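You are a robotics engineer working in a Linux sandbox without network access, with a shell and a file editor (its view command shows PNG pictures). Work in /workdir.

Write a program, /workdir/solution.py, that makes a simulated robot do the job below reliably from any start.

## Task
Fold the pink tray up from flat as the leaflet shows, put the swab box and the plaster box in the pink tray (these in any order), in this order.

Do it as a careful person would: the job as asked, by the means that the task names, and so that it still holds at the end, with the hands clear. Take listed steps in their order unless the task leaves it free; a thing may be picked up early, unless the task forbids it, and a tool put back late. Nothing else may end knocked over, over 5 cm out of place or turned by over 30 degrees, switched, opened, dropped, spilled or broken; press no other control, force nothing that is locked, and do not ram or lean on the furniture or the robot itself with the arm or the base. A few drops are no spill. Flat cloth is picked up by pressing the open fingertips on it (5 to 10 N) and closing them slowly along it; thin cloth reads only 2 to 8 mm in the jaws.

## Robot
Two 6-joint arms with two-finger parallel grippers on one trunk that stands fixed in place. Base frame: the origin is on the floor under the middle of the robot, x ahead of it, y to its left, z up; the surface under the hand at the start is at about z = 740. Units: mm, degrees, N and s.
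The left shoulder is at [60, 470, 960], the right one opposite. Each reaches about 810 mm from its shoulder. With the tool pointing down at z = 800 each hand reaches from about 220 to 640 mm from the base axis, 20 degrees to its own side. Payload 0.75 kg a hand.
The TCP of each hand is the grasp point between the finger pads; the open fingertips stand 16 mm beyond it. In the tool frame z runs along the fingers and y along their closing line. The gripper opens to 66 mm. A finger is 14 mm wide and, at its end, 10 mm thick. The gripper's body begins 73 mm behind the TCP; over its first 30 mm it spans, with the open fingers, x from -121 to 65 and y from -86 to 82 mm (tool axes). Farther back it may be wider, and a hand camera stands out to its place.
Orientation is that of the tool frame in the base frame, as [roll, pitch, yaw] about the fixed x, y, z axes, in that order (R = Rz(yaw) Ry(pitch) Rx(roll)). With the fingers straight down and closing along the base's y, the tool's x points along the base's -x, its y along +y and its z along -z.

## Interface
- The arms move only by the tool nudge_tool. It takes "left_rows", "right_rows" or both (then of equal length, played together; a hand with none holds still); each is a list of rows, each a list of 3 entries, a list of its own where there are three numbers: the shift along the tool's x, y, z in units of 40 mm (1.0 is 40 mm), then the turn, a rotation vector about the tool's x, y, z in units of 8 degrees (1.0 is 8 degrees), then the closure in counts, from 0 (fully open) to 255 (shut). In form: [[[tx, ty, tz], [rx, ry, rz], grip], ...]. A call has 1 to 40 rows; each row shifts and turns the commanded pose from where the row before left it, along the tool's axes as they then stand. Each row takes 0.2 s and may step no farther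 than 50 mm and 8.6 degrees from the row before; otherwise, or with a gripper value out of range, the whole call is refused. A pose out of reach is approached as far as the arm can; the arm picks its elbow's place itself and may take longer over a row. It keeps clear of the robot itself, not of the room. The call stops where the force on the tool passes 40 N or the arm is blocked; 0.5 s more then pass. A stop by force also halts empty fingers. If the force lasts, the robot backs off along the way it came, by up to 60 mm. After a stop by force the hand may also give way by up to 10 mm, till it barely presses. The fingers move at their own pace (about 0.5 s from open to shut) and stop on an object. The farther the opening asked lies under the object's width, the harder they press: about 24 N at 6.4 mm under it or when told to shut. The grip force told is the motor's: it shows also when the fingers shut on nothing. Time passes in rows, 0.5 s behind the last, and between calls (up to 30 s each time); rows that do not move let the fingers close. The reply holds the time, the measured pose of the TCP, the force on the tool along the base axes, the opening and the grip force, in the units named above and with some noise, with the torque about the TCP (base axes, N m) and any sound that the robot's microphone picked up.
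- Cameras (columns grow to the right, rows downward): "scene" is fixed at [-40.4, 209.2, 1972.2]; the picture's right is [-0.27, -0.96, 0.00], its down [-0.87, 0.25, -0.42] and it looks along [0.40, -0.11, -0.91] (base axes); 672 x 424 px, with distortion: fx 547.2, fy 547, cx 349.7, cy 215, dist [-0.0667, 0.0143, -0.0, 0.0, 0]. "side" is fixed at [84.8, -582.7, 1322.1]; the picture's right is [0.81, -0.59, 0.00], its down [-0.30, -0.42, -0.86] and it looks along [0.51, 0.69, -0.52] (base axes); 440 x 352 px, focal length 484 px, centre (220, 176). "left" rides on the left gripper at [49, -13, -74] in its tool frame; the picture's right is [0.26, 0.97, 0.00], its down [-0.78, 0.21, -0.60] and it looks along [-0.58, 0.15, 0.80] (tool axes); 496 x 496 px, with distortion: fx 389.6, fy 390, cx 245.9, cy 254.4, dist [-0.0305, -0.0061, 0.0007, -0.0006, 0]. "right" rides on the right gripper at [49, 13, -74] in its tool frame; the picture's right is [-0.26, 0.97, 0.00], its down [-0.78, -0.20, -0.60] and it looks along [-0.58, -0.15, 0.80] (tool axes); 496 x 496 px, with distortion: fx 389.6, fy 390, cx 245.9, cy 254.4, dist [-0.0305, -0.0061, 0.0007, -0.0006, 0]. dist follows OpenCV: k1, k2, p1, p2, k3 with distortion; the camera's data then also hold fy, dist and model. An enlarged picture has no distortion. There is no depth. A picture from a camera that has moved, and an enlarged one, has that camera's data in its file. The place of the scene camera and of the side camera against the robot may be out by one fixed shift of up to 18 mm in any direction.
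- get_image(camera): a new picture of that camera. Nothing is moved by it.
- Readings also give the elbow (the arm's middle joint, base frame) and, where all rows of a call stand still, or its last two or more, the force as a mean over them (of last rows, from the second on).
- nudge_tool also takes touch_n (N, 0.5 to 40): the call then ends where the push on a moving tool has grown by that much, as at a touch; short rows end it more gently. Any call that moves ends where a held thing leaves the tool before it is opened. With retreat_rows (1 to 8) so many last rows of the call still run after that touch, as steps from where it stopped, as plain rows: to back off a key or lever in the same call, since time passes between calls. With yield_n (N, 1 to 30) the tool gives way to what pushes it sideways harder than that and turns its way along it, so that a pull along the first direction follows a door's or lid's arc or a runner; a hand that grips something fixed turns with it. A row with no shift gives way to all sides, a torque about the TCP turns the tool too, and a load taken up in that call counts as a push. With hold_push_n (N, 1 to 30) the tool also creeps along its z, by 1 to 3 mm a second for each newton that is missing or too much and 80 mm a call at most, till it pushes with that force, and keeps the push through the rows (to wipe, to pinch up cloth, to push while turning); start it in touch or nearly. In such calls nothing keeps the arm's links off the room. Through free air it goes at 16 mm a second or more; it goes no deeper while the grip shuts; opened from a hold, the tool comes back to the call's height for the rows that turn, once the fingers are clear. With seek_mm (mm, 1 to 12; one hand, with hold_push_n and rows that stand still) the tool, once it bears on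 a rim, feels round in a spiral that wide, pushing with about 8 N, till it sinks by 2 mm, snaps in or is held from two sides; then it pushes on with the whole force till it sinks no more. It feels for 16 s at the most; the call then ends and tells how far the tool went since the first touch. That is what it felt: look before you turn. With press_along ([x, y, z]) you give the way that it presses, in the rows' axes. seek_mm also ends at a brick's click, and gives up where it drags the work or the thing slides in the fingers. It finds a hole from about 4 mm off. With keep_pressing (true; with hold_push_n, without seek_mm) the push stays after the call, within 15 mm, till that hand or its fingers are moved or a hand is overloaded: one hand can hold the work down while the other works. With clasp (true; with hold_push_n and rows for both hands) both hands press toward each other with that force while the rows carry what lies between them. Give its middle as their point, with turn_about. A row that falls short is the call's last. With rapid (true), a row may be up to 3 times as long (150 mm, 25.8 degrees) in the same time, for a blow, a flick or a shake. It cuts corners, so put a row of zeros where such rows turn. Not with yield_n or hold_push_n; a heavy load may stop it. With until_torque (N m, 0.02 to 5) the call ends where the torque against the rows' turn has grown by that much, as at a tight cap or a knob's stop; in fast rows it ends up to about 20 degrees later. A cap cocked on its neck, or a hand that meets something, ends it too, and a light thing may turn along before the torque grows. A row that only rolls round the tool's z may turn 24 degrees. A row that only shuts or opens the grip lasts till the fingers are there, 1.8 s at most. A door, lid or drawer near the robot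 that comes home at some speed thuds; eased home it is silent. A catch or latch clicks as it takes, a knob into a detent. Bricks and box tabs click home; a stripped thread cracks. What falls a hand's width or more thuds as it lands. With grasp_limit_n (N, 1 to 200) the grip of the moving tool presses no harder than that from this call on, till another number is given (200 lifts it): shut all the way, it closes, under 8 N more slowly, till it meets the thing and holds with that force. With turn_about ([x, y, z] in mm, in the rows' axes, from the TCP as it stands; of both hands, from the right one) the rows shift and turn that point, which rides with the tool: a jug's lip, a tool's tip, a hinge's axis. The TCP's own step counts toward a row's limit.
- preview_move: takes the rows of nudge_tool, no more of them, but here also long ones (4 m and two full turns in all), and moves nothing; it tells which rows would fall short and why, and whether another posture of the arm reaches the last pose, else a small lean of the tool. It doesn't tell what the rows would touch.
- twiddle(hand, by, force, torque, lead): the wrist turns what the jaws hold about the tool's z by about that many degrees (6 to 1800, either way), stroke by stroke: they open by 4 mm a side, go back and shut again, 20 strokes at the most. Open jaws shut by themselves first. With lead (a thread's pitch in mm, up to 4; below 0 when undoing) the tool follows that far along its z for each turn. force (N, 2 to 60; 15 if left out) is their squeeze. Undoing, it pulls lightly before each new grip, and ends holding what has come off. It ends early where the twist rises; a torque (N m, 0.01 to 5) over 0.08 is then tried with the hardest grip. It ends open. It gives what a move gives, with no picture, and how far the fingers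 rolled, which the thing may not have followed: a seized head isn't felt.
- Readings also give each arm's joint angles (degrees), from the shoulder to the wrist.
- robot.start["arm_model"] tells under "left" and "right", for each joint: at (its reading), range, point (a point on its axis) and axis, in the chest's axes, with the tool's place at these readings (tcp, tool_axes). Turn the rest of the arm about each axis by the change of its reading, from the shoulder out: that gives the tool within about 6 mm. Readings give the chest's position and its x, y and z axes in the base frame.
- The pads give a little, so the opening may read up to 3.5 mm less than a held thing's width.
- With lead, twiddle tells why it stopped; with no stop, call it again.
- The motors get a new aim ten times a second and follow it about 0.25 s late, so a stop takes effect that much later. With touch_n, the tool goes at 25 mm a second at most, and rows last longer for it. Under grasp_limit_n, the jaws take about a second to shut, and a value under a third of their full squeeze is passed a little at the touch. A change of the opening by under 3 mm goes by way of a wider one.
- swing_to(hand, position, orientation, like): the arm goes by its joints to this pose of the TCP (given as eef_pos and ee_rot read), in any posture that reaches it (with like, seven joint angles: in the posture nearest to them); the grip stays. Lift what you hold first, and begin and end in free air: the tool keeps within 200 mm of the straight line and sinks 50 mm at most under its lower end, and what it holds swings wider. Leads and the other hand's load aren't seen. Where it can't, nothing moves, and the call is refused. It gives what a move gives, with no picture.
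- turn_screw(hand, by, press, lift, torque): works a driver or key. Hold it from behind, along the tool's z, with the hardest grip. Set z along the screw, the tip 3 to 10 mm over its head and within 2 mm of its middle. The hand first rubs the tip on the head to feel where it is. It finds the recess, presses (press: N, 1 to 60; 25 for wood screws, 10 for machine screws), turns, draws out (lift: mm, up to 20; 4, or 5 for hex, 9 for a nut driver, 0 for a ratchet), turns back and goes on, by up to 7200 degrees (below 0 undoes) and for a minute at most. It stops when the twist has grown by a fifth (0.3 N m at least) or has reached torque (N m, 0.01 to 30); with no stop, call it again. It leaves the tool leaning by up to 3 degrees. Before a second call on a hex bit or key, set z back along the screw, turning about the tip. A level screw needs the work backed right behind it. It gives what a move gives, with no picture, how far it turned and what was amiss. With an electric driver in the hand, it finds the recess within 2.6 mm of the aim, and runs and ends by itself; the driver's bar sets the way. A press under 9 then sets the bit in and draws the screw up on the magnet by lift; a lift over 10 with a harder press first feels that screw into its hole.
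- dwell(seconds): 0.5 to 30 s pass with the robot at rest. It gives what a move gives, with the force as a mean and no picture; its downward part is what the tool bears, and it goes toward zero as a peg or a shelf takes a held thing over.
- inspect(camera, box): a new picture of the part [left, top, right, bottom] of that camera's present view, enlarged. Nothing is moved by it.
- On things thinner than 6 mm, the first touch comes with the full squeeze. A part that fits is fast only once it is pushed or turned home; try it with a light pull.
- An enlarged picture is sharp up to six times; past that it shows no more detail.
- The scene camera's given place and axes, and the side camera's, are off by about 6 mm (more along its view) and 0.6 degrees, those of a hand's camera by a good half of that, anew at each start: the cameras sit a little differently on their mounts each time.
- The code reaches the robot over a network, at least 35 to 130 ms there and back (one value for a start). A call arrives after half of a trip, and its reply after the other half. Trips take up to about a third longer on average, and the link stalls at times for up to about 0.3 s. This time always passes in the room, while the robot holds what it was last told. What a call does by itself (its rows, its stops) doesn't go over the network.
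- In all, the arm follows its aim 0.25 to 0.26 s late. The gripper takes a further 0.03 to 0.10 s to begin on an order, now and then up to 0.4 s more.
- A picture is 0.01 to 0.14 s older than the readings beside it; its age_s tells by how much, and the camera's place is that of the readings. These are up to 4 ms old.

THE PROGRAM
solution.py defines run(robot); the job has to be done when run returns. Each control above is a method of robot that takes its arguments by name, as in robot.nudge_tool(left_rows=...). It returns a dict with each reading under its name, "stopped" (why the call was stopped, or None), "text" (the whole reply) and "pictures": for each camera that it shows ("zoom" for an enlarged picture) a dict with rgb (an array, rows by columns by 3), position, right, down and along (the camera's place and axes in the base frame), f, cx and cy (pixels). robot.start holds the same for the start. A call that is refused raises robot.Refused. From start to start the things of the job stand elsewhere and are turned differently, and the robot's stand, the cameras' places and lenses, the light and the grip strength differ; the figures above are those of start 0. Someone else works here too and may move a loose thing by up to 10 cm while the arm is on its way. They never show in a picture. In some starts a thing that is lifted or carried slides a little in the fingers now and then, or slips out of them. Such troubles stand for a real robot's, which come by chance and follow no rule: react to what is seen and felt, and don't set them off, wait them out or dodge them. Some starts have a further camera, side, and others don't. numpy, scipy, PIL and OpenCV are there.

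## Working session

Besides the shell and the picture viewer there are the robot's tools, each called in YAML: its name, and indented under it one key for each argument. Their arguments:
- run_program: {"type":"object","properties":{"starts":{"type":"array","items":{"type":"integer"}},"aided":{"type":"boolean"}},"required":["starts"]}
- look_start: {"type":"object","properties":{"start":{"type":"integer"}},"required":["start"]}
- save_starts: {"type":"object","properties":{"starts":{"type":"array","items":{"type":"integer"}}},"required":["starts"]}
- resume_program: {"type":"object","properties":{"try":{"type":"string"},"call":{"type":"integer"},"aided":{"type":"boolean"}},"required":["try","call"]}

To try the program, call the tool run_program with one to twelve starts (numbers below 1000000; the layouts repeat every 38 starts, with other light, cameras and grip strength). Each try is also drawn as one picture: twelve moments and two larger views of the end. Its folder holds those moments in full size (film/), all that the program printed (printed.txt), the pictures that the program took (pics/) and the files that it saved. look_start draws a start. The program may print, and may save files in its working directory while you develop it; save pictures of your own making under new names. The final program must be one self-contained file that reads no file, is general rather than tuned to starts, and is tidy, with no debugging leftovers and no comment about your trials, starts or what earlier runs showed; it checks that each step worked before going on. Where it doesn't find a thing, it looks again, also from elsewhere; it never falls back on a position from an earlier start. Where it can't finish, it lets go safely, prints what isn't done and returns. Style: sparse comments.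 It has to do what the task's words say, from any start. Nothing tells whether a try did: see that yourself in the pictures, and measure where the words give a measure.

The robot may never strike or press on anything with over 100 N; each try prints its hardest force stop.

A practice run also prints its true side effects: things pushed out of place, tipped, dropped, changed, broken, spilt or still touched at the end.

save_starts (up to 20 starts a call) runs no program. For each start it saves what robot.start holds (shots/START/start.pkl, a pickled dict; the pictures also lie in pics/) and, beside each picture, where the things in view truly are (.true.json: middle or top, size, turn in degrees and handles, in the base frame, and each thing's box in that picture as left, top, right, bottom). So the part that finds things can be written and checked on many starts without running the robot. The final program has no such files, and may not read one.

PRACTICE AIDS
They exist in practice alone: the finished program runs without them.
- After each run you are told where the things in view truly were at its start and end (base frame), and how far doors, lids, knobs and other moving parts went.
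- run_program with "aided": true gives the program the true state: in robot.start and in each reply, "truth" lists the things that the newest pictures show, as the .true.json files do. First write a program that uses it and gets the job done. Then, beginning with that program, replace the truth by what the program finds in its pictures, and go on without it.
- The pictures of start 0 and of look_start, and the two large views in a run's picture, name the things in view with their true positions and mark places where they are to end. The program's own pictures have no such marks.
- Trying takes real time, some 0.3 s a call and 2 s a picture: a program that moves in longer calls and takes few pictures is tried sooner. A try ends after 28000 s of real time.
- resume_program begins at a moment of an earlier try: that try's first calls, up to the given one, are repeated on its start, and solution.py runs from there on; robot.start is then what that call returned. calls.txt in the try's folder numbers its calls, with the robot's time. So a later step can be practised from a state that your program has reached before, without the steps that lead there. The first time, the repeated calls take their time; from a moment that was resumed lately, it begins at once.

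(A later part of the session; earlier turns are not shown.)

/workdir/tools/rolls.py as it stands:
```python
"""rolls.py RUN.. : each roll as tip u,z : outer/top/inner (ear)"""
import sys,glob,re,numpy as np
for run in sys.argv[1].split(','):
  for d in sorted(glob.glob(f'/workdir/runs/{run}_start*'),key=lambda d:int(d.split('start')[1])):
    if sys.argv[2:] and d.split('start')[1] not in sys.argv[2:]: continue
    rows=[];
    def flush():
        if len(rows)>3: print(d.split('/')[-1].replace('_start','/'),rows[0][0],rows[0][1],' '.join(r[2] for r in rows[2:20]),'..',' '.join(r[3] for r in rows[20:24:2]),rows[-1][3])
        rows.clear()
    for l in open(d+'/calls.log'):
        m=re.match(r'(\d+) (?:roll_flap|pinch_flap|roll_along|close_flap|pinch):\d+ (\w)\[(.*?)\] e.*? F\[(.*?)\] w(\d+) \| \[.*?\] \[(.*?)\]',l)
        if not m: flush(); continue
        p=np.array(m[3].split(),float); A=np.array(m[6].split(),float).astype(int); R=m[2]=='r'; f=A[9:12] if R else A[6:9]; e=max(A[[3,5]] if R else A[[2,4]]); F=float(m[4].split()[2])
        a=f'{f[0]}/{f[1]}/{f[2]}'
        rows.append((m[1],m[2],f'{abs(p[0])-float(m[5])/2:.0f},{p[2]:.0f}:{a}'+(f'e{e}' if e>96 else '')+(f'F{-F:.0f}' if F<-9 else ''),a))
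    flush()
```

run_program:
  starts: [2,28,29,10,7,8,12,15]
  aided: true

```text
start 2: the program ran to its end; ended at 1209 s after 461 calls; force stops 1, the hardest at 40 N; side effects: none; picture: runs/062_start2/film.png
truly, at the start (base frame, mm): pink tray middle [371.0, 73.0, 741.0], turned -122.0 degrees; swab box middle [528.0, -28.0, 758.0], turned 172.0 degrees; pink tray inside top [374.0, 70.0, 742.0], turned -122.0 degrees; plaster box middle [536.0, -208.0, 758.0], turned -13.0 degrees; pink tray front wall middle [299.0, 117.0, 741.0], turned to 0.0 degrees (shut 90.0, open 0.0); pink tray left front ear middle [360.0, 214.0, 741.0], turned to 0.0 degrees (shut 90.0, open 0.0); pink tray left outer wall middle [431.0, 170.0, 741.0], turned to 0.0 degrees (shut 90.0, open 0.0); pink tray right back ear middle [381.0, -69.0, 741.0], turned to 0.0 degrees (shut 90.0, open 0.0); pink tray right inner wall middle [284.0, -69.0, 741.0], turned to 0.0 degrees (shut 90.0, open 0.0); pink tray right wall top middle [297.0, -47.0, 741.0], turned to 0.0 degrees (shut 90.0, open 0.0); pink tray left wall top middle [444.0, 192.0, 741.0], turned to 0.0 degrees (shut 90.0, open 0.0); pink tray right front ear middle [240.0, 18.0, 741.0], turned to 0.0 degrees (shut 90.0, open 0.0); pink tray right outer wall middle [311.0, -25.0, 741.0], turned to 0.0 degrees (shut 90.0, open 0.0); pink tray back wall middle [443.0, 28.0, 741.0], turned to -0.0 degrees (shut 90.0, open 0.0); sale burst middle [480.0, 325.0, 812.0], turned -90.0 degrees; pink tray left inner wall middle [457.0, 214.0, 741.0], turned to 0.0 degrees (shut 90.0, open 0.0)
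truly, at the end (base frame, mm): pink tray middle [411.0, -37.0, 741.0], turned -90.0 degrees; swab box middle [408.0, -6.0, 760.0], turned 89.0 degrees; pink tray inside top [415.0, -37.0, 742.0], turned -90.0 degrees; plaster box middle [410.0, -79.0, 760.0], turned -89.0 degrees; figure two tile middle [287.0, 352.0, 776.0], turned -90.0 degrees; figure seven tile middle [287.0, 419.0, 776.0], turned -90.0 degrees; yellow lane ticket middle [287.0, -502.0, 766.0], turned -90.0 degrees; figure zero tile middle [287.0, 487.0, 776.0], turned -90.0 degrees; black travel pack middle [427.0, -420.0, 776.0], turned 94.0 degrees; sale burst middle [480.0, 325.0, 812.0], turned -90.0 degrees; black lane ticket middle [287.0, -577.0, 766.0], turned -90.0 degrees; yellow travel pack middle [422.0, -535.0, 776.0], turned -85.0 degrees; figure rail middle [392.0, 520.0, 759.0], turned -88.0 degrees; white travel pack middle [532.0, -420.0, 776.0], turned -87.0 degrees; blue travel pack middle [527.0, -535.0, 776.0], turned -94.0 degrees; sign foot middle [507.0, 520.0, 754.0], turned -90.0 degrees
truly, parts that move: pink tray front wall turns from 90 (shut) to 0 (open) degrees: 0 at the start, 0 to 163.1 on the way, 87.1 at the end; pink tray left front ear turns from 90 (shut) to 0 (open) degrees: 0 at the start, -74.2 to 166.5 on the way, 89.5 at the end; pink tray left outer wall turns from 90 (shut) to 0 (open) degrees: 0 at the start, 0 to 90.5 on the way, 89.4 at the end; pink tray right back ear turns from 90 (shut) to 0 (open) degrees: 0 at the start, -72.1 to 171.2 on the way, 89.5 at the end; pink tray right inner wall turns from 90 (shut) to 0 (open) degrees: 0 at the start, -1.6 to 107.5 on the way, 91.3 at the end; pink tray right wall top turns from 90 (shut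) to 0 (open) degrees: 0 at the start, 0 to 103.5 on the way, 88.2 at the end; pink tray left wall top turns from 90 (shut) to 0 (open) degrees: 0 at the start, 0 to 102.9 on the way, 88 at the end; pink tray right front ear turns from 90 (shut) to 0 (open) degrees: 0 at the start, -74.2 to 168.3 on the way, 89.5 at the end

start 28: the program ran to its end; ended at 949 s after 349 calls; force stops 0; side effects: none; picture: runs/062_start28/film.png
truly, at the start (base frame, mm): pink tray middle [417.0, -59.0, 741.0], turned -58.0 degrees; swab box middle [613.0, 89.0, 758.0], turned -171.0 degrees; pink tray inside top [420.0, -57.0, 742.0], turned -58.0 degrees; plaster box middle [599.0, -103.0, 759.0], turned 59.0 degrees; pink tray right front ear middle [406.0, -200.0, 741.0], turned to 0.0 degrees (shut 90.0, open 0.0); pink tray front wall middle [345.0, -103.0, 741.0], turned to -0.0 degrees (shut 90.0, open 0.0); pink tray right outer wall middle [477.0, -156.0, 741.0], turned to 0.0 degrees (shut 90.0, open 0.0); pink tray right wall top middle [490.0, -178.0, 741.0], turned to 0.0 degrees (shut 90.0, open 0.0); pink tray right inner wall middle [504.0, -200.0, 741.0], turned to 0.0 degrees (shut 90.0, open 0.0); pink tray right back ear middle [548.0, -113.0, 741.0], turned to -0.0 degrees (shut 90.0, open 0.0); pink tray left front ear middle [286.0, -4.0, 741.0], turned to -0.0 degrees (shut 90.0, open 0.0); pink tray back wall middle [489.0, -15.0, 741.0], turned to -0.0 degrees (shut 90.0, open 0.0); pink tray left outer wall middle [357.0, 39.0, 741.0], turned to 0.0 degrees (shut 90.0, open 0.0); figure zero tile middle [336.0, 437.0, 776.0], turned -90.0 degrees; figure rail middle [442.0, 470.0, 759.0], turned -88.0 degrees; pink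 tray left wall top middle [343.0, 61.0, 741.0], turned to 0.0 degrees (shut 90.0, open 0.0)
truly, at the end (base frame, mm): pink tray middle [398.0, -33.0, 741.0], turned -87.0 degrees; swab box middle [400.0, 0.0, 760.0], turned -87.0 degrees; pink tray inside top [402.0, -33.0, 742.0], turned -87.0 degrees; plaster box middle [401.0, -73.0, 760.0], turned 93.0 degrees; figure zero tile middle [336.0, 437.0, 776.0], turned -90.0 degrees; figure seven tile middle [336.0, 370.0, 776.0], turned -90.0 degrees; figure two tile middle [336.0, 303.0, 776.0], turned -90.0 degrees; yellow lane ticket middle [337.0, -552.0, 766.0], turned -90.0 degrees; figure rail middle [442.0, 470.0, 759.0], turned -88.0 degrees; black travel pack middle [477.0, -470.0, 776.0], turned 94.0 degrees; sale burst middle [529.0, 275.0, 812.0], turned -90.0 degrees; yellow travel pack middle [472.0, -585.0, 776.0], turned -85.0 degrees; pink tray right front ear middle [368.0, -124.0, 764.0], turned to 89.5 degrees (shut 90.0, open 0.0); pink tray right wall top middle [403.0, -122.0, 788.0], turned to 87.8 degrees (shut 90.0, open 0.0); sign foot middle [557.0, 470.0, 754.0], turned -90.0 degrees; pink tray right outer wall middle [403.0, -124.0, 765.0], turned to 89.4 degrees (shut 90.0, open 0.0)
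truly, parts that move: pink tray right front ear turns from 90 (shut) to 0 (open) degrees: 0 at the start, -73.9 to 169 on the way, 89.5 at the end; pink tray front wall turns from 90 (shut) to 0 (open) degrees: -0 at the start, -0 to 162.8 on the way, 86.8 at the end; pink tray right outer wall turns from 90 (shut) to 0 (open) degrees: 0 at the start, -0.1 to 90.6 on the way, 89.4 at the end; pink tray right wall top turns from 90 (shut) to 0 (open) degrees: 0 at the start, 0 to 104.5 on the way, 87.8 at the end; pink tray right inner wall turns from 90 (shut) to 0 (open) degrees: 0 at the start, -1.6 to 107.5 on the way, 91.7 at the end; pink tray right back ear turns from 90 (shut) to 0 (open) degrees: -0 at the start, -72.8 to 170.7 on the way, 89.5 at the end; pink tray left front ear turns from 90 (shut) to 0 (open) degrees: -0 at the start, -73.9 to 161.4 on the way, 89.5 at the end; pink tray back wall turns from 90 (shut) to 0 (open) degrees: -0 at the start, -0.2 to 162.3 on the way, 87.6 at the end

start 29: the program ran to its end; ended at 1043 s after 371 calls; force stops 0; side effects: none; picture: runs/062_start29/film.png
truly, at the start (base frame, mm): pink tray middle [401.0, 109.0, 741.0], turned -109.0 degrees; swab box middle [558.0, 20.0, 758.0], turned -12.0 degrees; pink tray inside top [404.0, 108.0, 742.0], turned -109.0 degrees; plaster box middle [517.0, 282.0, 760.0], turned -180.0 degrees; sale burst middle [480.0, 425.0, 812.0], turned -90.0 degrees; black lane ticket middle [287.0, -478.0, 766.0], turned -90.0 degrees; yellow travel pack middle [422.0, -435.0, 776.0], turned -85.0 degrees; figure two tile middle [287.0, 452.0, 776.0], turned -90.0 degrees; blue travel pack middle [527.0, -435.0, 776.0], turned -94.0 degrees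; pink tray left inner wall middle [455.0, 265.0, 741.0], turned to -0.0 degrees (shut 90.0, open 0.0); figure seven tile middle [287.0, 519.0, 776.0], turned -90.0 degrees; yellow lane ticket middle [287.0, -402.0, 766.0], turned -90.0 degrees; pink tray left wall top middle [447.0, 241.0, 741.0], turned to -0.0 degrees (shut 90.0, open 0.0); pink tray left front ear middle [360.0, 245.0, 741.0], turned to -0.0 degrees (shut 90.0, open 0.0); pink tray left outer wall middle [438.0, 217.0, 741.0], turned to -0.0 degrees (shut 90.0, open 0.0); figure zero tile middle [287.0, 587.0, 776.0], turned -90.0 degrees
truly, at the end (base frame, mm): pink tray middle [410.0, 53.0, 741.0], turned -93.0 degrees; swab box middle [406.0, 21.0, 760.0], turned -92.0 degrees; pink tray inside top [414.0, 53.0, 742.0], turned -93.0 degrees; plaster box middle [417.0, 94.0, 760.0], turned -94.0 degrees; yellow lane ticket middle [287.0, -402.0, 766.0], turned -90.0 degrees; figure two tile middle [287.0, 452.0, 776.0], turned -90.0 degrees; black lane ticket middle [287.0, -478.0, 766.0], turned -90.0 degrees; figure seven tile middle [287.0, 519.0, 776.0], turned -90.0 degrees; yellow travel pack middle [422.0, -435.0, 776.0], turned -85.0 degrees; sale burst middle [480.0, 425.0, 812.0], turned -90.0 degrees; black travel pack middle [427.0, -320.0, 776.0], turned 94.0 degrees; figure zero tile middle [287.0, 587.0, 776.0], turned -90.0 degrees; blue travel pack middle [527.0, -435.0, 776.0], turned -94.0 degrees; figure rail middle [392.0, 620.0, 759.0], turned -88.0 degrees; pink tray left front ear middle [380.0, 143.0, 764.0], turned to 89.5 degrees (shut 90.0, open 0.0); white travel pack middle [532.0, -320.0, 776.0], turned -87.0 degrees
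truly, parts that move: pink tray left inner wall turns from 90 (shut) to 0 (open) degrees: -0 at the start, -0.1 to 108.6 on the way, 91.7 at the end; pink tray left wall top turns from 90 (shut) to 0 (open) degrees: -0 at the start, -0.1 to 101.7 on the way, 87.9 at the end; pink tray left front ear turns from 90 (shut) to 0 (open) degrees: -0 at the start, -75.4 to 167.9 on the way, 89.5 at the end; pink tray left outer wall turns from 90 (shut) to 0 (open) degrees: -0 at the start, -0 to 90.6 on the way, 89.4 at the end; pink tray left back ear turns from 90 (shut) to 0 (open) degrees: 0 at the start, -72 to 172 on the way, 89.5 at the end; pink tray front wall turns from 90 (shut) to 0 (open) degrees: -0 at the start, -0 to 163.4 on the way, 88.1 at the end; pink tray right front ear turns from 90 (shut) to 0 (open) degrees: -0 at the start, -75.4 to 161.8 on the way, 89.5 at the end; pink tray back wall turns from 90 (shut) to 0 (open) degrees: 0 at the start, 0 to 162 on the way, 87.5 at the end

start 10: the program ran to its end; ended at 957 s after 313 calls; force stops 0; side effects: none; picture: runs/062_start10/film.png
truly, at the start (base frame, mm): pink tray middle [391.0, 129.0, 741.0], turned -95.0 degrees; swab box middle [550.0, 213.0, 758.0], turned 10.0 degrees; pink tray inside top [395.0, 128.0, 742.0], turned -95.0 degrees; plaster box middle [544.0, 72.0, 758.0], turned 67.0 degrees; pink tray right inner wall middle [375.0, -36.0, 741.0], turned to 0.0 degrees (shut 90.0, open 0.0); pink tray right wall top middle [378.0, -11.0, 741.0], turned to 0.0 degrees (shut 90.0, open 0.0); pink tray right outer wall middle [380.0, 15.0, 741.0], turned to 0.0 degrees (shut 90.0, open 0.0); pink tray right front ear middle [297.0, 22.0, 741.0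], turned to 0.0 degrees (shut 90.0, open 0.0); pink tray right back ear middle [463.0, 6.0, 741.0], turned to 0.0 degrees (shut 90.0, open 0.0); black travel pack middle [427.0, -270.0, 776.0], turned 94.0 degrees; pink tray left front ear middle [319.0, 251.0, 741.0], turned to 0.0 degrees (shut 90.0, open 0.0); pink tray left outer wall middle [402.0, 243.0, 741.0], turned to 0.0 degrees (shut 90.0, open 0.0); pink tray left wall top middle [404.0, 268.0, 741.0], turned to 0.0 degrees (shut 90.0, open 0.0); pink tray left inner wall middle [406.0, 294.0, 741.0], turned to 0.0 degrees (shut 90.0, open 0.0); pink tray front wall middle [307.0, 137.0, 741.0], turned to 0.0 degrees (shut 90.0, open 0.0); pink tray back wall middle [475.0, 121.0, 741.0], turned to -0.0 degrees (shut 90.0, open 0.0)
truly, at the end (base frame, mm): pink tray middle [404.0, 93.0, 741.0], turned -93.0 degrees; swab box middle [406.0, 129.0, 760.0], turned 87.0 degrees; pink tray inside top [408.0, 93.0, 742.0], turned -93.0 degrees; plaster box middle [398.0, 58.0, 760.0], turned 87.0 degrees; black lane ticket middle [287.0, -427.0, 766.0], turned -90.0 degrees; yellow lane ticket middle [287.0, -352.0, 766.0], turned -90.0 degrees; yellow travel pack middle [422.0, -385.0, 776.0], turned -85.0 degrees; sale burst middle [479.0, 475.0, 812.0], turned -90.0 degrees; black travel pack middle [427.0, -270.0, 776.0], turned 94.0 degrees; pink tray left front ear middle [373.0, 183.0, 764.0], turned to 89.5 degrees (shut 90.0, open 0.0); pink tray left wall top middle [408.0, 182.0, 788.0], turned to 87.8 degrees (shut 90.0, open 0.0); blue travel pack middle [527.0, -385.0, 776.0], turned -94.0 degrees; pink tray left outer wall middle [408.0, 184.0, 765.0], turned to 89.4 degrees (shut 90.0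, open 0.0); pink tray left inner wall middle [408.0, 179.0, 765.0], turned to 91.8 degrees (shut 90.0, open 0.0); pink tray left back ear middle [443.0, 180.0, 764.0], turned to 89.5 degrees (shut 90.0, open 0.0); white travel pack middle [532.0, -270.0, 776.0], turned -87.0 degrees
truly, parts that move: pink tray right inner wall turns from 90 (shut) to 0 (open) degrees: 0 at the start, 0 to 105.8 on the way, 91.5 at the end; pink tray right wall top turns from 90 (shut) to 0 (open) degrees: 0 at the start, 0 to 102 on the way, 88.6 at the end; pink tray right outer wall turns from 90 (shut) to 0 (open) degrees: 0 at the start, 0 to 89.6 on the way, 89.4 at the end; pink tray right front ear turns from 90 (shut) to 0 (open) degrees: 0 at the start, -74.9 to 158.8 on the way, 89.5 at the end; pink tray right back ear turns from 90 (shut) to 0 (open) degrees: 0 at the start, -73.5 to 168 on the way, 89.5 at the end; pink tray left front ear turns from 90 (shut) to 0 (open) degrees: 0 at the start, -74.9 to 172 on the way, 89.5 at the end; pink tray left outer wall turns from 90 (shut) to 0 (open) degrees: 0 at the start, 0 to 90.6 on the way, 89.4 at the end; pink tray left wall top turns from 90 (shut) to 0 (open) degrees: 0 at the start, 0 to 103.8 on the way, 87.8 at the end

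start 7: the program ran to its end; ended at 1216 s after 441 calls; force stops 5, the hardest at 48 N; side effects: none; picture: runs/062_start7/film.png
truly, at the start (base frame, mm): pink tray middle [367.0, -144.0, 741.0], turned -101.0 degrees; swab box middle [546.0, 101.0, 758.0], turned 156.0 degrees; pink tray inside top [371.0, -144.0, 742.0], turned -101.0 degrees; plaster box middle [548.0, -116.0, 758.0], turned -57.0 degrees; pink tray left inner wall middle [398.0, 19.0, 741.0], turned to 0.0 degrees (shut 90.0, open 0.0); pink tray left wall top middle [394.0, -6.0, 741.0], turned to 0.0 degrees (shut 90.0, open 0.0); pink tray left front ear middle [307.0, -15.0, 741.0], turned to 0.0 degrees (shut 90.0, open 0.0); pink tray left outer wall middle [389.0, -31.0, 741.0], turned to 0.0 degrees (shut 90.0, open 0.0); pink tray left back ear middle [470.0, -46.0, 741.0], turned to 0.0 degrees (shut 90.0, open 0.0); pink tray front wall middle [284.0, -128.0, 741.0], turned to 0.0 degrees (shut 90.0, open 0.0); black travel pack middle [427.0, -420.0, 776.0], turned 94.0 degrees; sale burst middle [480.0, 325.0, 812.0], turned -90.0 degrees; pink tray back wall middle [451.0, -160.0, 741.0], turned to -0.0 degrees (shut 90.0, open 0.0); pink tray right back ear middle [428.0, -272.0, 741.0], turned to 0.0 degrees (shut 90.0, open 0.0); pink tray right wall top middle [341.0, -282.0, 741.0], turned to 0.0 degrees (shut 90.0, open 0.0); pink tray right outer wall middle [346.0, -256.0, 741.0], turned to 0.0 degrees (shut 90.0, open 0.0)
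truly, at the end (base frame, mm): pink tray middle [407.0, -27.0, 741.0], turned -86.0 degrees; swab box middle [399.0, 7.0, 769.0], turned 67.0 degrees; pink tray inside top [411.0, -27.0, 742.0], turned -86.0 degrees; plaster box middle [414.0, -68.0, 760.0], turned -86.0 degrees; figure seven tile middle [287.0, 419.0, 776.0], turned -90.0 degrees; figure two tile middle [287.0, 352.0, 776.0], turned -90.0 degrees; figure zero tile middle [287.0, 487.0, 776.0], turned -90.0 degrees; yellow lane ticket middle [287.0, -502.0, 766.0], turned -90.0 degrees; black travel pack middle [427.0, -420.0, 776.0], turned 94.0 degrees; figure rail middle [392.0, 520.0, 759.0], turned -88.0 degrees; sale burst middle [480.0, 325.0, 812.0], turned -90.0 degrees; black lane ticket middle [287.0, -577.0, 766.0], turned -90.0 degrees; yellow travel pack middle [422.0, -535.0, 776.0], turned -85.0 degrees; white travel pack middle [532.0, -420.0, 776.0], turned -87.0 degrees; sign foot middle [507.0, 520.0, 754.0], turned -90.0 degrees; blue travel pack middle [527.0, -535.0, 776.0], turned -94.0 degrees
truly, parts that move: pink tray left inner wall turns from 90 (shut) to 0 (open) degrees: 0 at the start, 0 to 107.8 on the way, 92.4 at the end; pink tray left wall top turns from 90 (shut) to 0 (open) degrees: 0 at the start, 0 to 101.4 on the way, 88 at the end; pink tray left front ear turns from 90 (shut) to 0 (open) degrees: 0 at the start, -74 to 164.5 on the way, 89.5 at the end; pink tray left outer wall turns from 90 (shut) to 0 (open) degrees: 0 at the start, 0 to 90.6 on the way, 89.4 at the end; pink tray left back ear turns from 90 (shut) to 0 (open) degrees: 0 at the start, -72.5 to 171.8 on the way, 89.5 at the end; pink tray front wall turns from 90 (shut) to 0 (open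) degrees: 0 at the start, 0 to 162.9 on the way, 85.9 at the end; pink tray back wall turns from 90 (shut) to 0 (open) degrees: -0 at the start, -0 to 162.2 on the way, 85.9 at the end; pink tray right back ear turns from 90 (shut) to 0 (open) degrees: 0 at the start, -72.5 to 172 on the way, 89.5 at the end

start 8: the program ran to its end; ended at 910 s after 341 calls; force stops 1, the hardest at 40 N; side effects: none; picture: runs/062_start8/film.png
truly, at the start (base frame, mm): pink tray middle [354.0, 76.0, 741.0], turned -81.0 degrees; swab box middle [545.0, 64.0, 758.0], turned 47.0 degrees; pink tray inside top [358.0, 76.0, 742.0], turned -81.0 degrees; plaster box middle [553.0, -143.0, 758.0], turned 126.0 degrees; pink tray right inner wall middle [381.0, -88.0, 741.0], turned to 0.0 degrees (shut 90.0, open 0.0); pink tray right wall top middle [376.0, -63.0, 741.0], turned to 0.0 degrees (shut 90.0, open 0.0); pink tray right outer wall middle [372.0, -37.0, 741.0], turned to 0.0 degrees (shut 90.0, open 0.0); pink tray right front ear middle [290.0, -51.0, 741.0], turned to 0.0 degrees (shut 90.0, open 0.0); pink tray right back ear middle [454.0, -25.0, 741.0], turned to 0.0 degrees (shut 90.0, open 0.0); sale burst middle [480.0, 325.0, 812.0], turned -90.0 degrees; black travel pack middle [427.0, -420.0, 776.0], turned 94.0 degrees; pink tray left outer wall middle [336.0, 189.0, 741.0], turned to 0.0 degrees (shut 90.0, open 0.0); pink tray left wall top middle [332.0, 214.0, 741.0], turned to 0.0 degrees (shut 90.0, open 0.0); pink tray left front ear middle [254.0, 176.0, 741.0], turned to 0.0 degrees (shut 90.0, open 0.0); pink tray left inner wall middle [328.0, 239.0, 741.0], turned to 0.0 degrees (shut 90.0, open 0.0); figure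 two tile middle [287.0, 352.0, 776.0], turned -90.0 degrees
truly, at the end (base frame, mm): pink tray middle [396.0, -34.0, 741.0], turned -92.0 degrees; swab box middle [398.0, 3.0, 760.0], turned 89.0 degrees; pink tray inside top [400.0, -34.0, 742.0], turned -92.0 degrees; plaster box middle [397.0, -72.0, 760.0], turned 89.0 degrees; figure seven tile middle [287.0, 419.0, 776.0], turned -90.0 degrees; figure two tile middle [287.0, 352.0, 776.0], turned -90.0 degrees; figure zero tile middle [287.0, 487.0, 776.0], turned -90.0 degrees; yellow lane ticket middle [287.0, -502.0, 766.0], turned -90.0 degrees; black travel pack middle [427.0, -420.0, 776.0], turned 94.0 degrees; black lane ticket middle [287.0, -577.0, 766.0], turned -90.0 degrees; sale burst middle [480.0, 325.0, 812.0], turned -90.0 degrees; figure rail middle [392.0, 520.0, 759.0], turned -88.0 degrees; yellow travel pack middle [422.0, -535.0, 776.0], turned -85.0 degrees; white travel pack middle [532.0, -420.0, 776.0], turned -87.0 degrees; sign foot middle [507.0, 520.0, 754.0], turned -90.0 degrees; blue travel pack middle [527.0, -535.0, 776.0], turned -94.0 degrees
truly, parts that move: pink tray right inner wall turns from 90 (shut) to 0 (open) degrees: 0 at the start, -1.1 to 108 on the way, 89.9 at the end; pink tray right wall top turns from 90 (shut) to 0 (open) degrees: 0 at the start, 0 to 103.7 on the way, 89.6 at the end; pink tray right outer wall turns from 90 (shut) to 0 (open) degrees: 0 at the start, 0 to 90.5 on the way, 89.4 at the end; pink tray right front ear turns from 90 (shut) to 0 (open) degrees: 0 at the start, -75.2 to 169.2 on the way, 89.5 at the end; pink tray right back ear turns from 90 (shut) to 0 (open) degrees: 0 at the start, -72 to 168.4 on the way, 89.5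 at the end; pink tray left outer wall turns from 90 (shut) to 0 (open) degrees: 0 at the start, 0 to 90.5 on the way, 89.4 at the end; pink tray left wall top turns from 90 (shut) to 0 (open) degrees: 0 at the start, 0 to 102.9 on the way, 89.5 at the end; pink tray left front ear turns from 90 (shut) to 0 (open) degrees: 0 at the start, -75.2 to 163.4 on the way, 89.5 at the end

start 12: the program ran to its end; ended at 896 s after 312 calls; force stops 0; side effects: none; picture: runs/062_start12/film.png
truly, at the start (base frame, mm): pink tray middle [389.0, 95.0, 741.0], turned -88.0 degrees; swab box middle [557.0, -110.0, 758.0], turned 163.0 degrees; pink tray inside top [393.0, 96.0, 742.0], turned -88.0 degrees; plaster box middle [548.0, 32.0, 758.0], turned -142.0 degrees; pink tray right inner wall middle [395.0, -70.0, 741.0], turned to 0.0 degrees (shut 90.0, open 0.0); pink tray right wall top middle [394.0, -45.0, 741.0], turned to 0.0 degrees (shut 90.0, open 0.0); black travel pack middle [427.0, -320.0, 776.0], turned 94.0 degrees; pink tray right outer wall middle [393.0, -19.0, 741.0], turned to 0.0 degrees (shut 90.0, open 0.0); sale burst middle [480.0, 425.0, 812.0], turned -90.0 degrees; pink tray right front ear middle [311.0, -23.0, 741.0], turned to 0.0 degrees (shut 90.0, open 0.0); pink tray left wall top middle [384.0, 236.0, 741.0], turned to 0.0 degrees (shut 90.0, open 0.0); pink tray left outer wall middle [385.0, 210.0, 741.0], turned to 0.0 degrees (shut 90.0, open 0.0); pink tray left inner wall middle [383.0, 261.0, 741.0], turned to 0.0 degrees (shut 90.0, open 0.0); pink tray right back ear middle [476.0, -16.0, 741.0], turned to 0.0 degrees (shut 90.0, open 0.0); pink tray left back ear middle [468.0, 213.0, 741.0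], turned to 0.0 degrees (shut 90.0, open 0.0); pink tray left front ear middle [302.0, 207.0, 741.0], turned to 0.0 degrees (shut 90.0, open 0.0)
truly, at the end (base frame, mm): pink tray middle [400.0, 46.0, 741.0], turned -94.0 degrees; swab box middle [396.0, 7.0, 760.0], turned 86.0 degrees; pink tray inside top [404.0, 46.0, 742.0], turned -94.0 degrees; plaster box middle [404.0, 80.0, 760.0], turned -92.0 degrees; yellow lane ticket middle [287.0, -402.0, 766.0], turned -90.0 degrees; figure two tile middle [287.0, 452.0, 776.0], turned -90.0 degrees; black lane ticket middle [287.0, -478.0, 766.0], turned -90.0 degrees; figure seven tile middle [287.0, 519.0, 776.0], turned -90.0 degrees; yellow travel pack middle [422.0, -435.0, 776.0], turned -85.0 degrees; sale burst middle [480.0, 425.0, 812.0], turned -90.0 degrees; black travel pack middle [427.0, -320.0, 776.0], turned 94.0 degrees; figure zero tile middle [287.0, 587.0, 776.0], turned -90.0 degrees; blue travel pack middle [527.0, -435.0, 776.0], turned -94.0 degrees; pink tray left front ear middle [370.0, 137.0, 765.0], turned to 89.5 degrees (shut 90.0, open 0.0); figure rail middle [392.0, 620.0, 759.0], turned -88.0 degrees; pink tray left wall top middle [406.0, 135.0, 788.0], turned to 87.5 degrees (shut 90.0, open 0.0)
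truly, parts that move: pink tray right inner wall turns from 90 (shut) to 0 (open) degrees: 0 at the start, -1 to 107.9 on the way, 92.2 at the end; pink tray right wall top turns from 90 (shut) to 0 (open) degrees: 0 at the start, 0 to 101.8 on the way, 88 at the end; pink tray right outer wall turns from 90 (shut) to 0 (open) degrees: 0 at the start, 0 to 90.5 on the way, 89.4 at the end; pink tray right front ear turns from 90 (shut) to 0 (open) degrees: 0 at the start, -73.4 to 166.5 on the way, 89.5 at the end; pink tray left wall top turns from 90 (shut) to 0 (open) degrees: 0 at the start, 0 to 104.3 on the way, 87.5 at the end; pink tray left outer wall turns from 90 (shut) to 0 (open) degrees: 0 at the start, 0 to 90.6 on the way, 89.4 at the end; pink tray left inner wall turns from 90 (shut) to 0 (open) degrees: 0 at the start, -1.6 to 107.3 on the way, 91.8 at the end; pink tray right back ear turns from 90 (shut) to 0 (open) degrees: 0 at the start, -73.6 to 164.8 on the way, 89.5 at the end

start 15: the program ran to its end; ended at 1005 s after 361 calls; force stops 1, the hardest at 40 N; side effects: none; picture: runs/062_start15/film.png
truly, at the start (base frame, mm): pink tray middle [367.0, -139.0, 741.0], turned -104.0 degrees; swab box middle [483.0, 199.0, 758.0], turned -98.0 degrees; pink tray inside top [371.0, -140.0, 742.0], turned -104.0 degrees; plaster box middle [552.0, -85.0, 758.0], turned -21.0 degrees; pink tray left inner wall middle [406.0, 22.0, 741.0], turned to 0.0 degrees (shut 90.0, open 0.0); pink tray left front ear middle [313.0, -7.0, 741.0], turned to 0.0 degrees (shut 90.0, open 0.0); pink tray left wall top middle [400.0, -2.0, 741.0], turned to 0.0 degrees (shut 90.0, open 0.0); pink tray right outer wall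 middle [340.0, -250.0, 741.0], turned to 0.0 degrees (shut 90.0, open 0.0); pink tray right back ear middle [421.0, -270.0, 741.0], turned to 0.0 degrees (shut 90.0, open 0.0); pink tray right wall top middle [334.0, -275.0, 741.0], turned to 0.0 degrees (shut 90.0, open 0.0); pink tray left outer wall middle [394.0, -27.0, 741.0], turned to 0.0 degrees (shut 90.0, open 0.0); pink tray right inner wall middle [328.0, -300.0, 741.0], turned to 0.0 degrees (shut 90.0, open 0.0); pink tray back wall middle [449.0, -159.0, 741.0], turned to -0.0 degrees (shut 90.0, open 0.0); pink tray right front ear middle [259.0, -231.0, 741.0], turned to 0.0 degrees (shut 90.0, open 0.0); black travel pack middle [427.0, -420.0, 776.0], turned 94.0 degrees; pink tray left back ear middle [474.0, -46.0, 741.0], turned to 0.0 degrees (shut 90.0, open 0.0)
truly, at the end (base frame, mm): pink tray middle [407.0, -60.0, 741.0], turned -92.0 degrees; swab box middle [417.0, -19.0, 760.0], turned 88.0 degrees; pink tray inside top [411.0, -60.0, 742.0], turned -92.0 degrees; plaster box middle [408.0, -93.0, 760.0], turned -91.0 degrees; figure seven tile middle [287.0, 419.0, 776.0], turned -90.0 degrees; figure two tile middle [287.0, 352.0, 776.0], turned -90.0 degrees; figure zero tile middle [287.0, 487.0, 776.0], turned -90.0 degrees; yellow lane ticket middle [287.0, -502.0, 766.0], turned -90.0 degrees; black travel pack middle [427.0, -420.0, 776.0], turned 94.0 degrees; sale burst middle [480.0, 325.0, 812.0], turned -90.0 degrees; black lane ticket middle [287.0, -577.0, 766.0], turned -90.0 degrees; figure rail middle [392.0, 520.0, 759.0], turned -88.0 degrees; yellow travel pack middle [422.0, -535.0, 776.0], turned -85.0 degrees; white travel pack middle [532.0, -420.0, 776.0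], turned -87.0 degrees; pink tray right front ear middle [369.0, -147.0, 764.0], turned to 89.5 degrees (shut 90.0, open 0.0); pink tray right wall top middle [405.0, -148.0, 788.0], turned to 87.6 degrees (shut 90.0, open 0.0)
truly, parts that move: pink tray left inner wall turns from 90 (shut) to 0 (open) degrees: 0 at the start, 0 to 107.1 on the way, 91.8 at the end; pink tray left front ear turns from 90 (shut) to 0 (open) degrees: 0 at the start, -73.9 to 165.7 on the way, 89.5 at the end; pink tray left wall top turns from 90 (shut) to 0 (open) degrees: 0 at the start, 0 to 102.7 on the way, 88.5 at the end; pink tray right outer wall turns from 90 (shut) to 0 (open) degrees: 0 at the start, -0.1 to 90.6 on the way, 89.4 at the end; pink tray right back ear turns from 90 (shut) to 0 (open) degrees: 0 at the start, -72 to 171.2 on the way, 89.5 at the end; pink tray right wall top turns from 90 (shut) to 0 (open) degrees: 0 at the start, -0.1 to 103.6 on the way, 87.6 at the end; pink tray left outer wall turns from 90 (shut) to 0 (open) degrees: 0 at the start, -0.1 to 90.5 on the way, 89.4 at the end; pink tray right inner wall turns from 90 (shut) to 0 (open) degrees: 0 at the start, -0.2 to 108.1 on the way, 91.9 at the end
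```

```bash
cd /workdir
python3 tools/brief.py 062; python3 tools/rolls.py 062 | cut -c1-260
```

```text
## 2: bench [375 -11 -90] right  slide_box(swab R 0) drag() drag() lift_wall(R -1 12 FW^16) lift_wall(R -1 10 FW^67) fold_wall(R -1) lift_wall(R 1 4) lift_wall(R 1 6) lift_wall(R 1 3) slide_box(swab R 0) slide_box(plaster R 0) <239 FORCE l> lift_wall(R 1 8) lift_wall(R 1 5 BW^56) fold_wall(R 1) ears straighten(R) lift_flap(R 9 RWT^14 RIW^13) lift_flap(R 7 ROW^28 RWT^34 RIW^13) <367 click, click> roll_flap(R ROW^91 RWT^104 RIW^108)@343 lift_flap(L 9 LOW^23 LWT^36 LIW^15) <406 click, click> roll_flap(L LOW^90 LWT^103 LIW^108)@386 pack(plaster R -1 0 38) slide_box(swab R 0) pack(swab R -1 30 -36) {The tray is folded and holds both boxes.} {END calls 461 t1206 real 1696 cpu 103 clicks 4}
## 7: bench [385 -37 -90] right  slide_box(plaster R 0) drag() drag() lift_wall(R -1 12 FW^64) fold_wall(R -1) <154 FORCE l> lift_wall(R 1 4 BW^15) lift_wall(R 1 6 BW^68) fold_wall(R 1) ears straighten(R) lift_flap(R 9 RWT^23 RIW^16) lift_flap(R 7 ROW^25 RWT^36 RIW^16) <271 FORCE r> roll_flap(R FAILED ROW^91 RWT^104 RIW^50)@258 <294 FORCE r> roll_flap(R FAILED RFE^120 RBE^121 ROW^63 RWT^134 RIW^27)@282 <317 FORCE r> roll_flap(R FAILED RFE^109 RBE^109 ROW^68 RWT^134 RIW^3)@305 <341 FORCE r> roll_flap(R FAILED RFE^122 RBE^122 ROW^93 RWT^95 RIW^22)@328 <362 click, click> close_flap(R) lift_flap(L 9 LOW^26 LWT^34 LIW^14) <394 stopped in row 4 (left hand): the held t> <400 click, click> roll_flap(L LOW^91 LWT^101 LIW^108)@381 pack(swab L 1 0 -38) pack(plaster R -1 5 43) {The tray is folded and holds both boxes.} {END calls 441 t1212 real 1677 cpu 96 clicks 4}
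## 8: bench [406 -21 -90] right  slide_box(swab L 0) drag() slide_box(plaster R 0) drag() lift_wall(R -1 12 FW^58) fold_wall(R -1) <167 FORCE l> lift_wall(R 1 4 BW^64) fold_wall(R 1) ears straighten(R) lift_flap(R 9 ROW^24 RWT^42 RIW^15) <263 click, click> roll_flap(R ROW^90 RWT^104 RIW^108)@247 lift_flap(L 9 LOW^24 LWT^36 LIW^14) <302 click, click> roll_flap(L LOW^90 LWT^103 LIW^107)@282 pack(plaster R -1 5 38) pack(swab L 1 15 -36) {The tray is folded and holds both boxes.} {END calls 341 t908 real 1270 cpu 78 clicks 4}
## 10: bench [390 69 -90] left  drag() lift_wall(L -1 12 FW^65) fold_wall(L -1) slide_box(plaster L 0) lift_wall(L 1 4 BW^69) fold_wall(L 1) ears straighten(L) lift_flap(L 9 LWT^20 LIW^18) lift_flap(L 7 LOW^23 LWT^33 LIW^19) <237 click, click> roll_flap(L LOW^91 LWT^104 LIW^108)@221 lift_flap(R 9 ROW^24 RWT^35 RIW^15) <270 stopped in row 6 (right hand): the held > <274 click, click> roll_flap(R ROW^90 RWT^102 RIW^106)@256 pack(swab L 1 0 -38) pack(plaster L 1 30 38) {The tray is folded and holds both boxes.} {END calls 313 t954 real 1363 cpu 140 clicks 4}
## 12: bench [394 52 -90] left  slide_box(plaster R 1) drag() lift_wall(L -1 12 FW^63) fold_wall(L -1) lift_wall(L 1 4 BW^67) fold_wall(L 1) ears straighten(L) lift_flap(L 9 LWT^15 LIW^15) lift_flap(L 7 LOW^26 LWT^38 LIW^14) <237 click, click> roll_flap(L LOW^91 LWT^104 LIW^107)@221 lift_flap(R 9 ROW^22 RWT^37 RIW^14) <269 stopped in row 4 (right hand): the held > <273 click, click> roll_flap(R ROW^90 RWT^102 RIW^108)@256 pack(swab R -1 10 38) pack(plaster L 1 30 -36) {The tray is folded and holds both boxes.} {END calls 312 t893 real 1244 cpu 80 clicks 4}
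## 15: bench [386 -26 -90] right  slide_box(swab L 0) drag() slide_box(plaster R 0) lift_wall(R -1 12 FW^14) lift_wall(R -1 10 FW^59) fold_wall(R -1) <166 FORCE l> lift_wall(R 1 4) lift_wall(R 1 6 BW^60) fold_wall(R 1) ears straighten(R) lift_flap(R 9 RWT^23 RIW^15) lift_flap(R 7 ROW^31 RWT^26 RIW^15) <286 click, click> roll_flap(R ROW^91 RWT^104 RIW^108)@270 lift_flap(L 9 LOW^23 LWT^36 LIW^14) <318 stopped in row 4 (left hand): the held t> <322 click, click> roll_flap(L LOW^90 LWT^103 LIW^107)@305 pack(swab L -1 0 -38) pack(plaster R -1 10 36) {The tray is folded and holds both boxes.} {END calls 361 t1003 real 1391 cpu 82 clicks 4}
## 28: bench [369 -32 -90] right  drag() drag() slide_box(plaster R 1) lift_wall(R -1 12 FW^60) fold_wall(R -1) lift_wall(R 1 4 BW^68) fold_wall(R 1) ears straighten(R) lift_flap(R 9 RWT^15 RIW^15) lift_flap(R 7 ROW^26 RWT^38 RIW^14) <259 click, click> roll_flap(R ROW^91 RWT^104 RIW^108)@243 lift_flap(L 9 LOW^21 LWT^41 LIW^15) <291 stopped in row 4 (left hand): the held t> <299 click, click> roll_flap(L LOW^90 LWT^104 LIW^108)@278 pack(plaster R 1 10 38) {slide_box: the fingers do not feel what they should press on} slide_box(swab L 0 FAILED)@324 pack(swab L 1 20 -37) {The tray is folded and holds both boxes.} {END calls 349 t946 real 1348 cpu 86 clicks 4}
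## 29: bench [385 44 -90] left  drag() slide_box(plaster L 1) drag() lift_wall(L -1 12 FW^14) slide_box(plaster L 0) lift_wall(L -1 10 FW^70) fold_wall(L -1) lift_wall(L 1 4 BW^69) fold_wall(L 1) ears straighten(L) lift_flap(L 9 LWT^16 LIW^24) lift_flap(L 7 LOW^25 LWT^19 LIW^37) <281 click, click> roll_flap(L LOW^91 LWT^102 LIW^109)@265 lift_flap(R 9 ROW^20 RWT^41 RIW^14) <316 click, click> roll_flap(R ROW^90 RWT^104 RIW^108)@300 pack(plaster L 1 0 -38) slide_box(swab L 0) pack(swab R -1 35 35) {The tray is folded and holds both boxes.} {END calls 371 t1040 real 1468 cpu 98 clicks 4}
062/2 345 r 144,62:33/48/11 112,68:62/48/10 82,64:89/42/7 74,60:91/61/10 68,48:91/85/10 66,40:89/101/13 69,32:89/102/28 71,21:90/102/47 72,9:90/104/55 89,10:90/73/107 89,10:90/73/108 89,10:90/74/106F12 87,10:90/73/105 90,11:90/74/106 89,11:90/74/106 89,10:90/8
062/2 388 l 145,61:28/53/11 111,68:57/57/10 82,65:82/51/8 70,62:90/59/9 67,49:90/85/11 70,40:86/90/30 68,29:89/102/35 70,18:89/101/50 69,7:90/103/54 87,7:90/73/108 87,7:90/73/108F12 87,7:90/77/104F14 85,7:90/80/99 88,8:90/82/99 88,7:90/82/99 88,7:90/88/92F17 8
062/7 260 r 146,62:30/48/15 111,67:59/52/14 82,64:85/46/12 73,62:90/56/14 68,48:91/83/14 67,38:90/102/14 69,32:90/104/27 70,19:90/104/45 ..  90/104/45
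062/7 284 r 137,52:44/59/25 111,69:44/59/25 78,67:59/63/26 67,63:52/59/25 60,48:52/59/25 66,44:57/113/-5e103F16 68,45:61/134/-30e121F26 ..  61/134/-30
062/7 307 r 141,58:52/73/0 111,69:52/73/0 79,67:68/80/0 68,63:65/92/3 61,47:52/73/0 65,46:63/115/-12F16 66,46:64/134/-35e102F26 ..  64/134/-35
062/7 330 r 141,59:52/77/-7 111,67:53/77/-7 79,67:70/83/-7 67,63:69/95/-4 61,50:70/87/22 60,48:78/92/12e97F16 61,50:91/86/6e99F24 62,49:93/84/5e122F29 ..  93/84/5
062/7 354 r 58,38:73/58/44 60,33:80/8/104F10 54,28:89/-2/112F11 74,8:89/62/96 90,9:90/71/109 90,9:90/71/109 90,7:90/88/92F12 89,5:89/88/92 52,15:89/88/92 53,84:89/88/92 ..  89/88/92
062/7 383 l 146,61:28/56/10 111,65:57/62/10 83,63:84/54/7 74,62:90/61/8 69,48:91/84/11 71,41:89/96/18 70,33:90/97/29 72,22:91/101/46 ..  91/101/46
062/7 395 l 90,13:90/73/108 89,12:90/85/95F13 89,11:90/86/94 89,10:90/87/93 89,9:90/87/93 89,6:90/88/92F14 86,6:89/88/92 52,15:89/88/92 53,81:89/88/92 ..  89/88/92
062/8 249 r 144,62:30/52/10 112,67:57/57/10 84,64:83/50/7 73,62:90/59/10 68,49:90/84/10 68,39:88/102/15 70,31:89/102/32 72,21:90/103/48 72,9:90/104/54 89,10:90/72/108 89,10:90/72/108 89,8:90/90/90F12 88,5:89/90/90 54,13:89/90/90 52,81:89/90/90 ..  89/90/90
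062/8 284 l 145,61:26/55/13 111,65:54/63/12 82,65:83/51/8 71,63:90/59/10 66,48:90/84/13 67,41:85/88/29 68,31:88/94/41 70,19:90/101/50 70,10:90/103/52 89,11:90/74/107 89,11:90/74/107 89,10:90/84/97F13 87,10:89/84/95 89,9:90/86/95 89,9:90/86/95 89,7:90/90/91F14 
062/10 223 l 144,62:33/47/18 112,68:62/46/17 82,64:87/41/15 74,62:91/52/18 67,48:91/76/20 68,38:90/96/18 70,33:89/102/24 72,20:90/104/44 74,10:90/104/53 91,10:90/72/108 91,10:90/72/108 91,9:90/88/92F16 90,6:89/88/92 54,15:89/88/92 54,82:89/88/92 ..  89/88/92
062/10 258 r 145,61:26/57/10 113,66:49/66/10 81,64:78/60/8 70,61:86/67/9 66,46:89/91/11 66,40:87/95/20 67,30:89/102/30 70,14:89/101/54 70,12:89/101/55 ..  89/101/55
062/10 271 r 89,8:90/75/105 89,7:90/89/92F14 88,4:89/89/92 50,17:89/89/92 53,76:89/89/92 ..  89/89/92
062/12 223 l 144,62:29/55/10 111,67:54/60/10 80,66:85/48/6 70,63:90/57/9 64,49:90/82/10 66,38:90/104/12 67,30:91/104/27 68,19:90/104/43 72,8:90/104/54 88,9:90/73/107 88,9:90/73/107 88,8:90/88/93F13 87,6:89/88/93 50,16:89/88/93 50,81:89/88/93 ..  89/88/93
062/12 258 r 146,59:28/55/11 111,63:55/65/10 83,63:84/52/6 75,62:88/61/8 70,49:90/81/11 71,40:88/101/15 70,33:89/102/28 72,20:89/101/49 ..  89/101/49
062/12 270 r 89,11:90/72/108 90,3:90/88/93F10 86,3:89/88/93 54,12:89/88/93 53,79:89/88/93 ..  89/88/93
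062/15 272 r 145,61:34/38/18 112,67:62/42/18 83,62:86/42/17 75,60:91/53/18 70,49:91/77/18 68,39:90/100/15 70,33:89/101/29 72,22:90/103/45 75,12:90/104/55 89,12:90/72/108 89,12:90/72/108 89,11:90/88/92F15 88,10:89/88/92 52,18:89/88/92 53,81:89/88/92 ..  89/88/9
062/15 307 l 145,61:26/56/10 113,64:47/70/10 81,65:79/58/7 69,64:88/63/7 64,49:90/84/10 66,40:86/88/29 68,28:88/98/40 69,17:89/101/51 ..  89/101/51
062/15 319 l 86,15:90/73/107 86,13:90/88/92F13 86,13:90/88/92 49,23:89/88/92 50,79:89/88/92 ..  89/88/92
062/28 245 r 145,62:31/54/11 113,67:58/58/10 84,63:85/51/8 74,62:90/59/9 68,48:90/85/10 68,39:90/103/11 70,32:91/104/25 73,21:90/104/43 76,10:90/104/55 91,12:90/73/107 91,12:90/73/108 91,11:90/88/92F20 91,9:89/88/92 55,17:89/88/92 54,79:89/88/92 ..  89/88/92
062/28 280 l 146,62:29/57/10 114,66:55/62/10 83,64:84/53/7 73,61:90/62/9 67,47:90/87/10 68,38:86/92/25 70,31:90/104/26 74,19:90/102/49 ..  90/102/49
062/28 292 l 90,12:90/73/108 90,12:90/84/96F14 89,12:89/85/95 90,12:90/85/96 90,12:90/85/95 90,11:90/88/92F18 89,12:89/88/92 54,18:89/88/92 54,79:89/88/92 ..  89/88/92
062/29 267 l 144,62:34/23/43 110,67:64/23/43 83,63:89/19/36 76,62:91/28/45 69,49:91/51/48 68,39:90/68/50 70,33:90/79/50 74,19:91/102/48 74,11:90/102/55 90,11:90/72/108 90,11:90/72/109 90,9:90/88/92F12 88,8:89/88/92 54,14:89/88/92 54,81:89/88/92 ..  89/88/92
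062/29 302 r 146,61:27/56/11 112,67:54/62/10 81,64:83/55/7 72,63:90/60/8 66,49:90/84/10 66,39:88/102/14 66,31:89/102/27 69,18:90/104/44 72,4:90/103/56 89,6:90/72/108 89,6:90/72/108F10 89,4:90/88/92F10 88,4:89/88/92 50,14:89/88/92 51,80:89/88/92 ..  89/88/92
```

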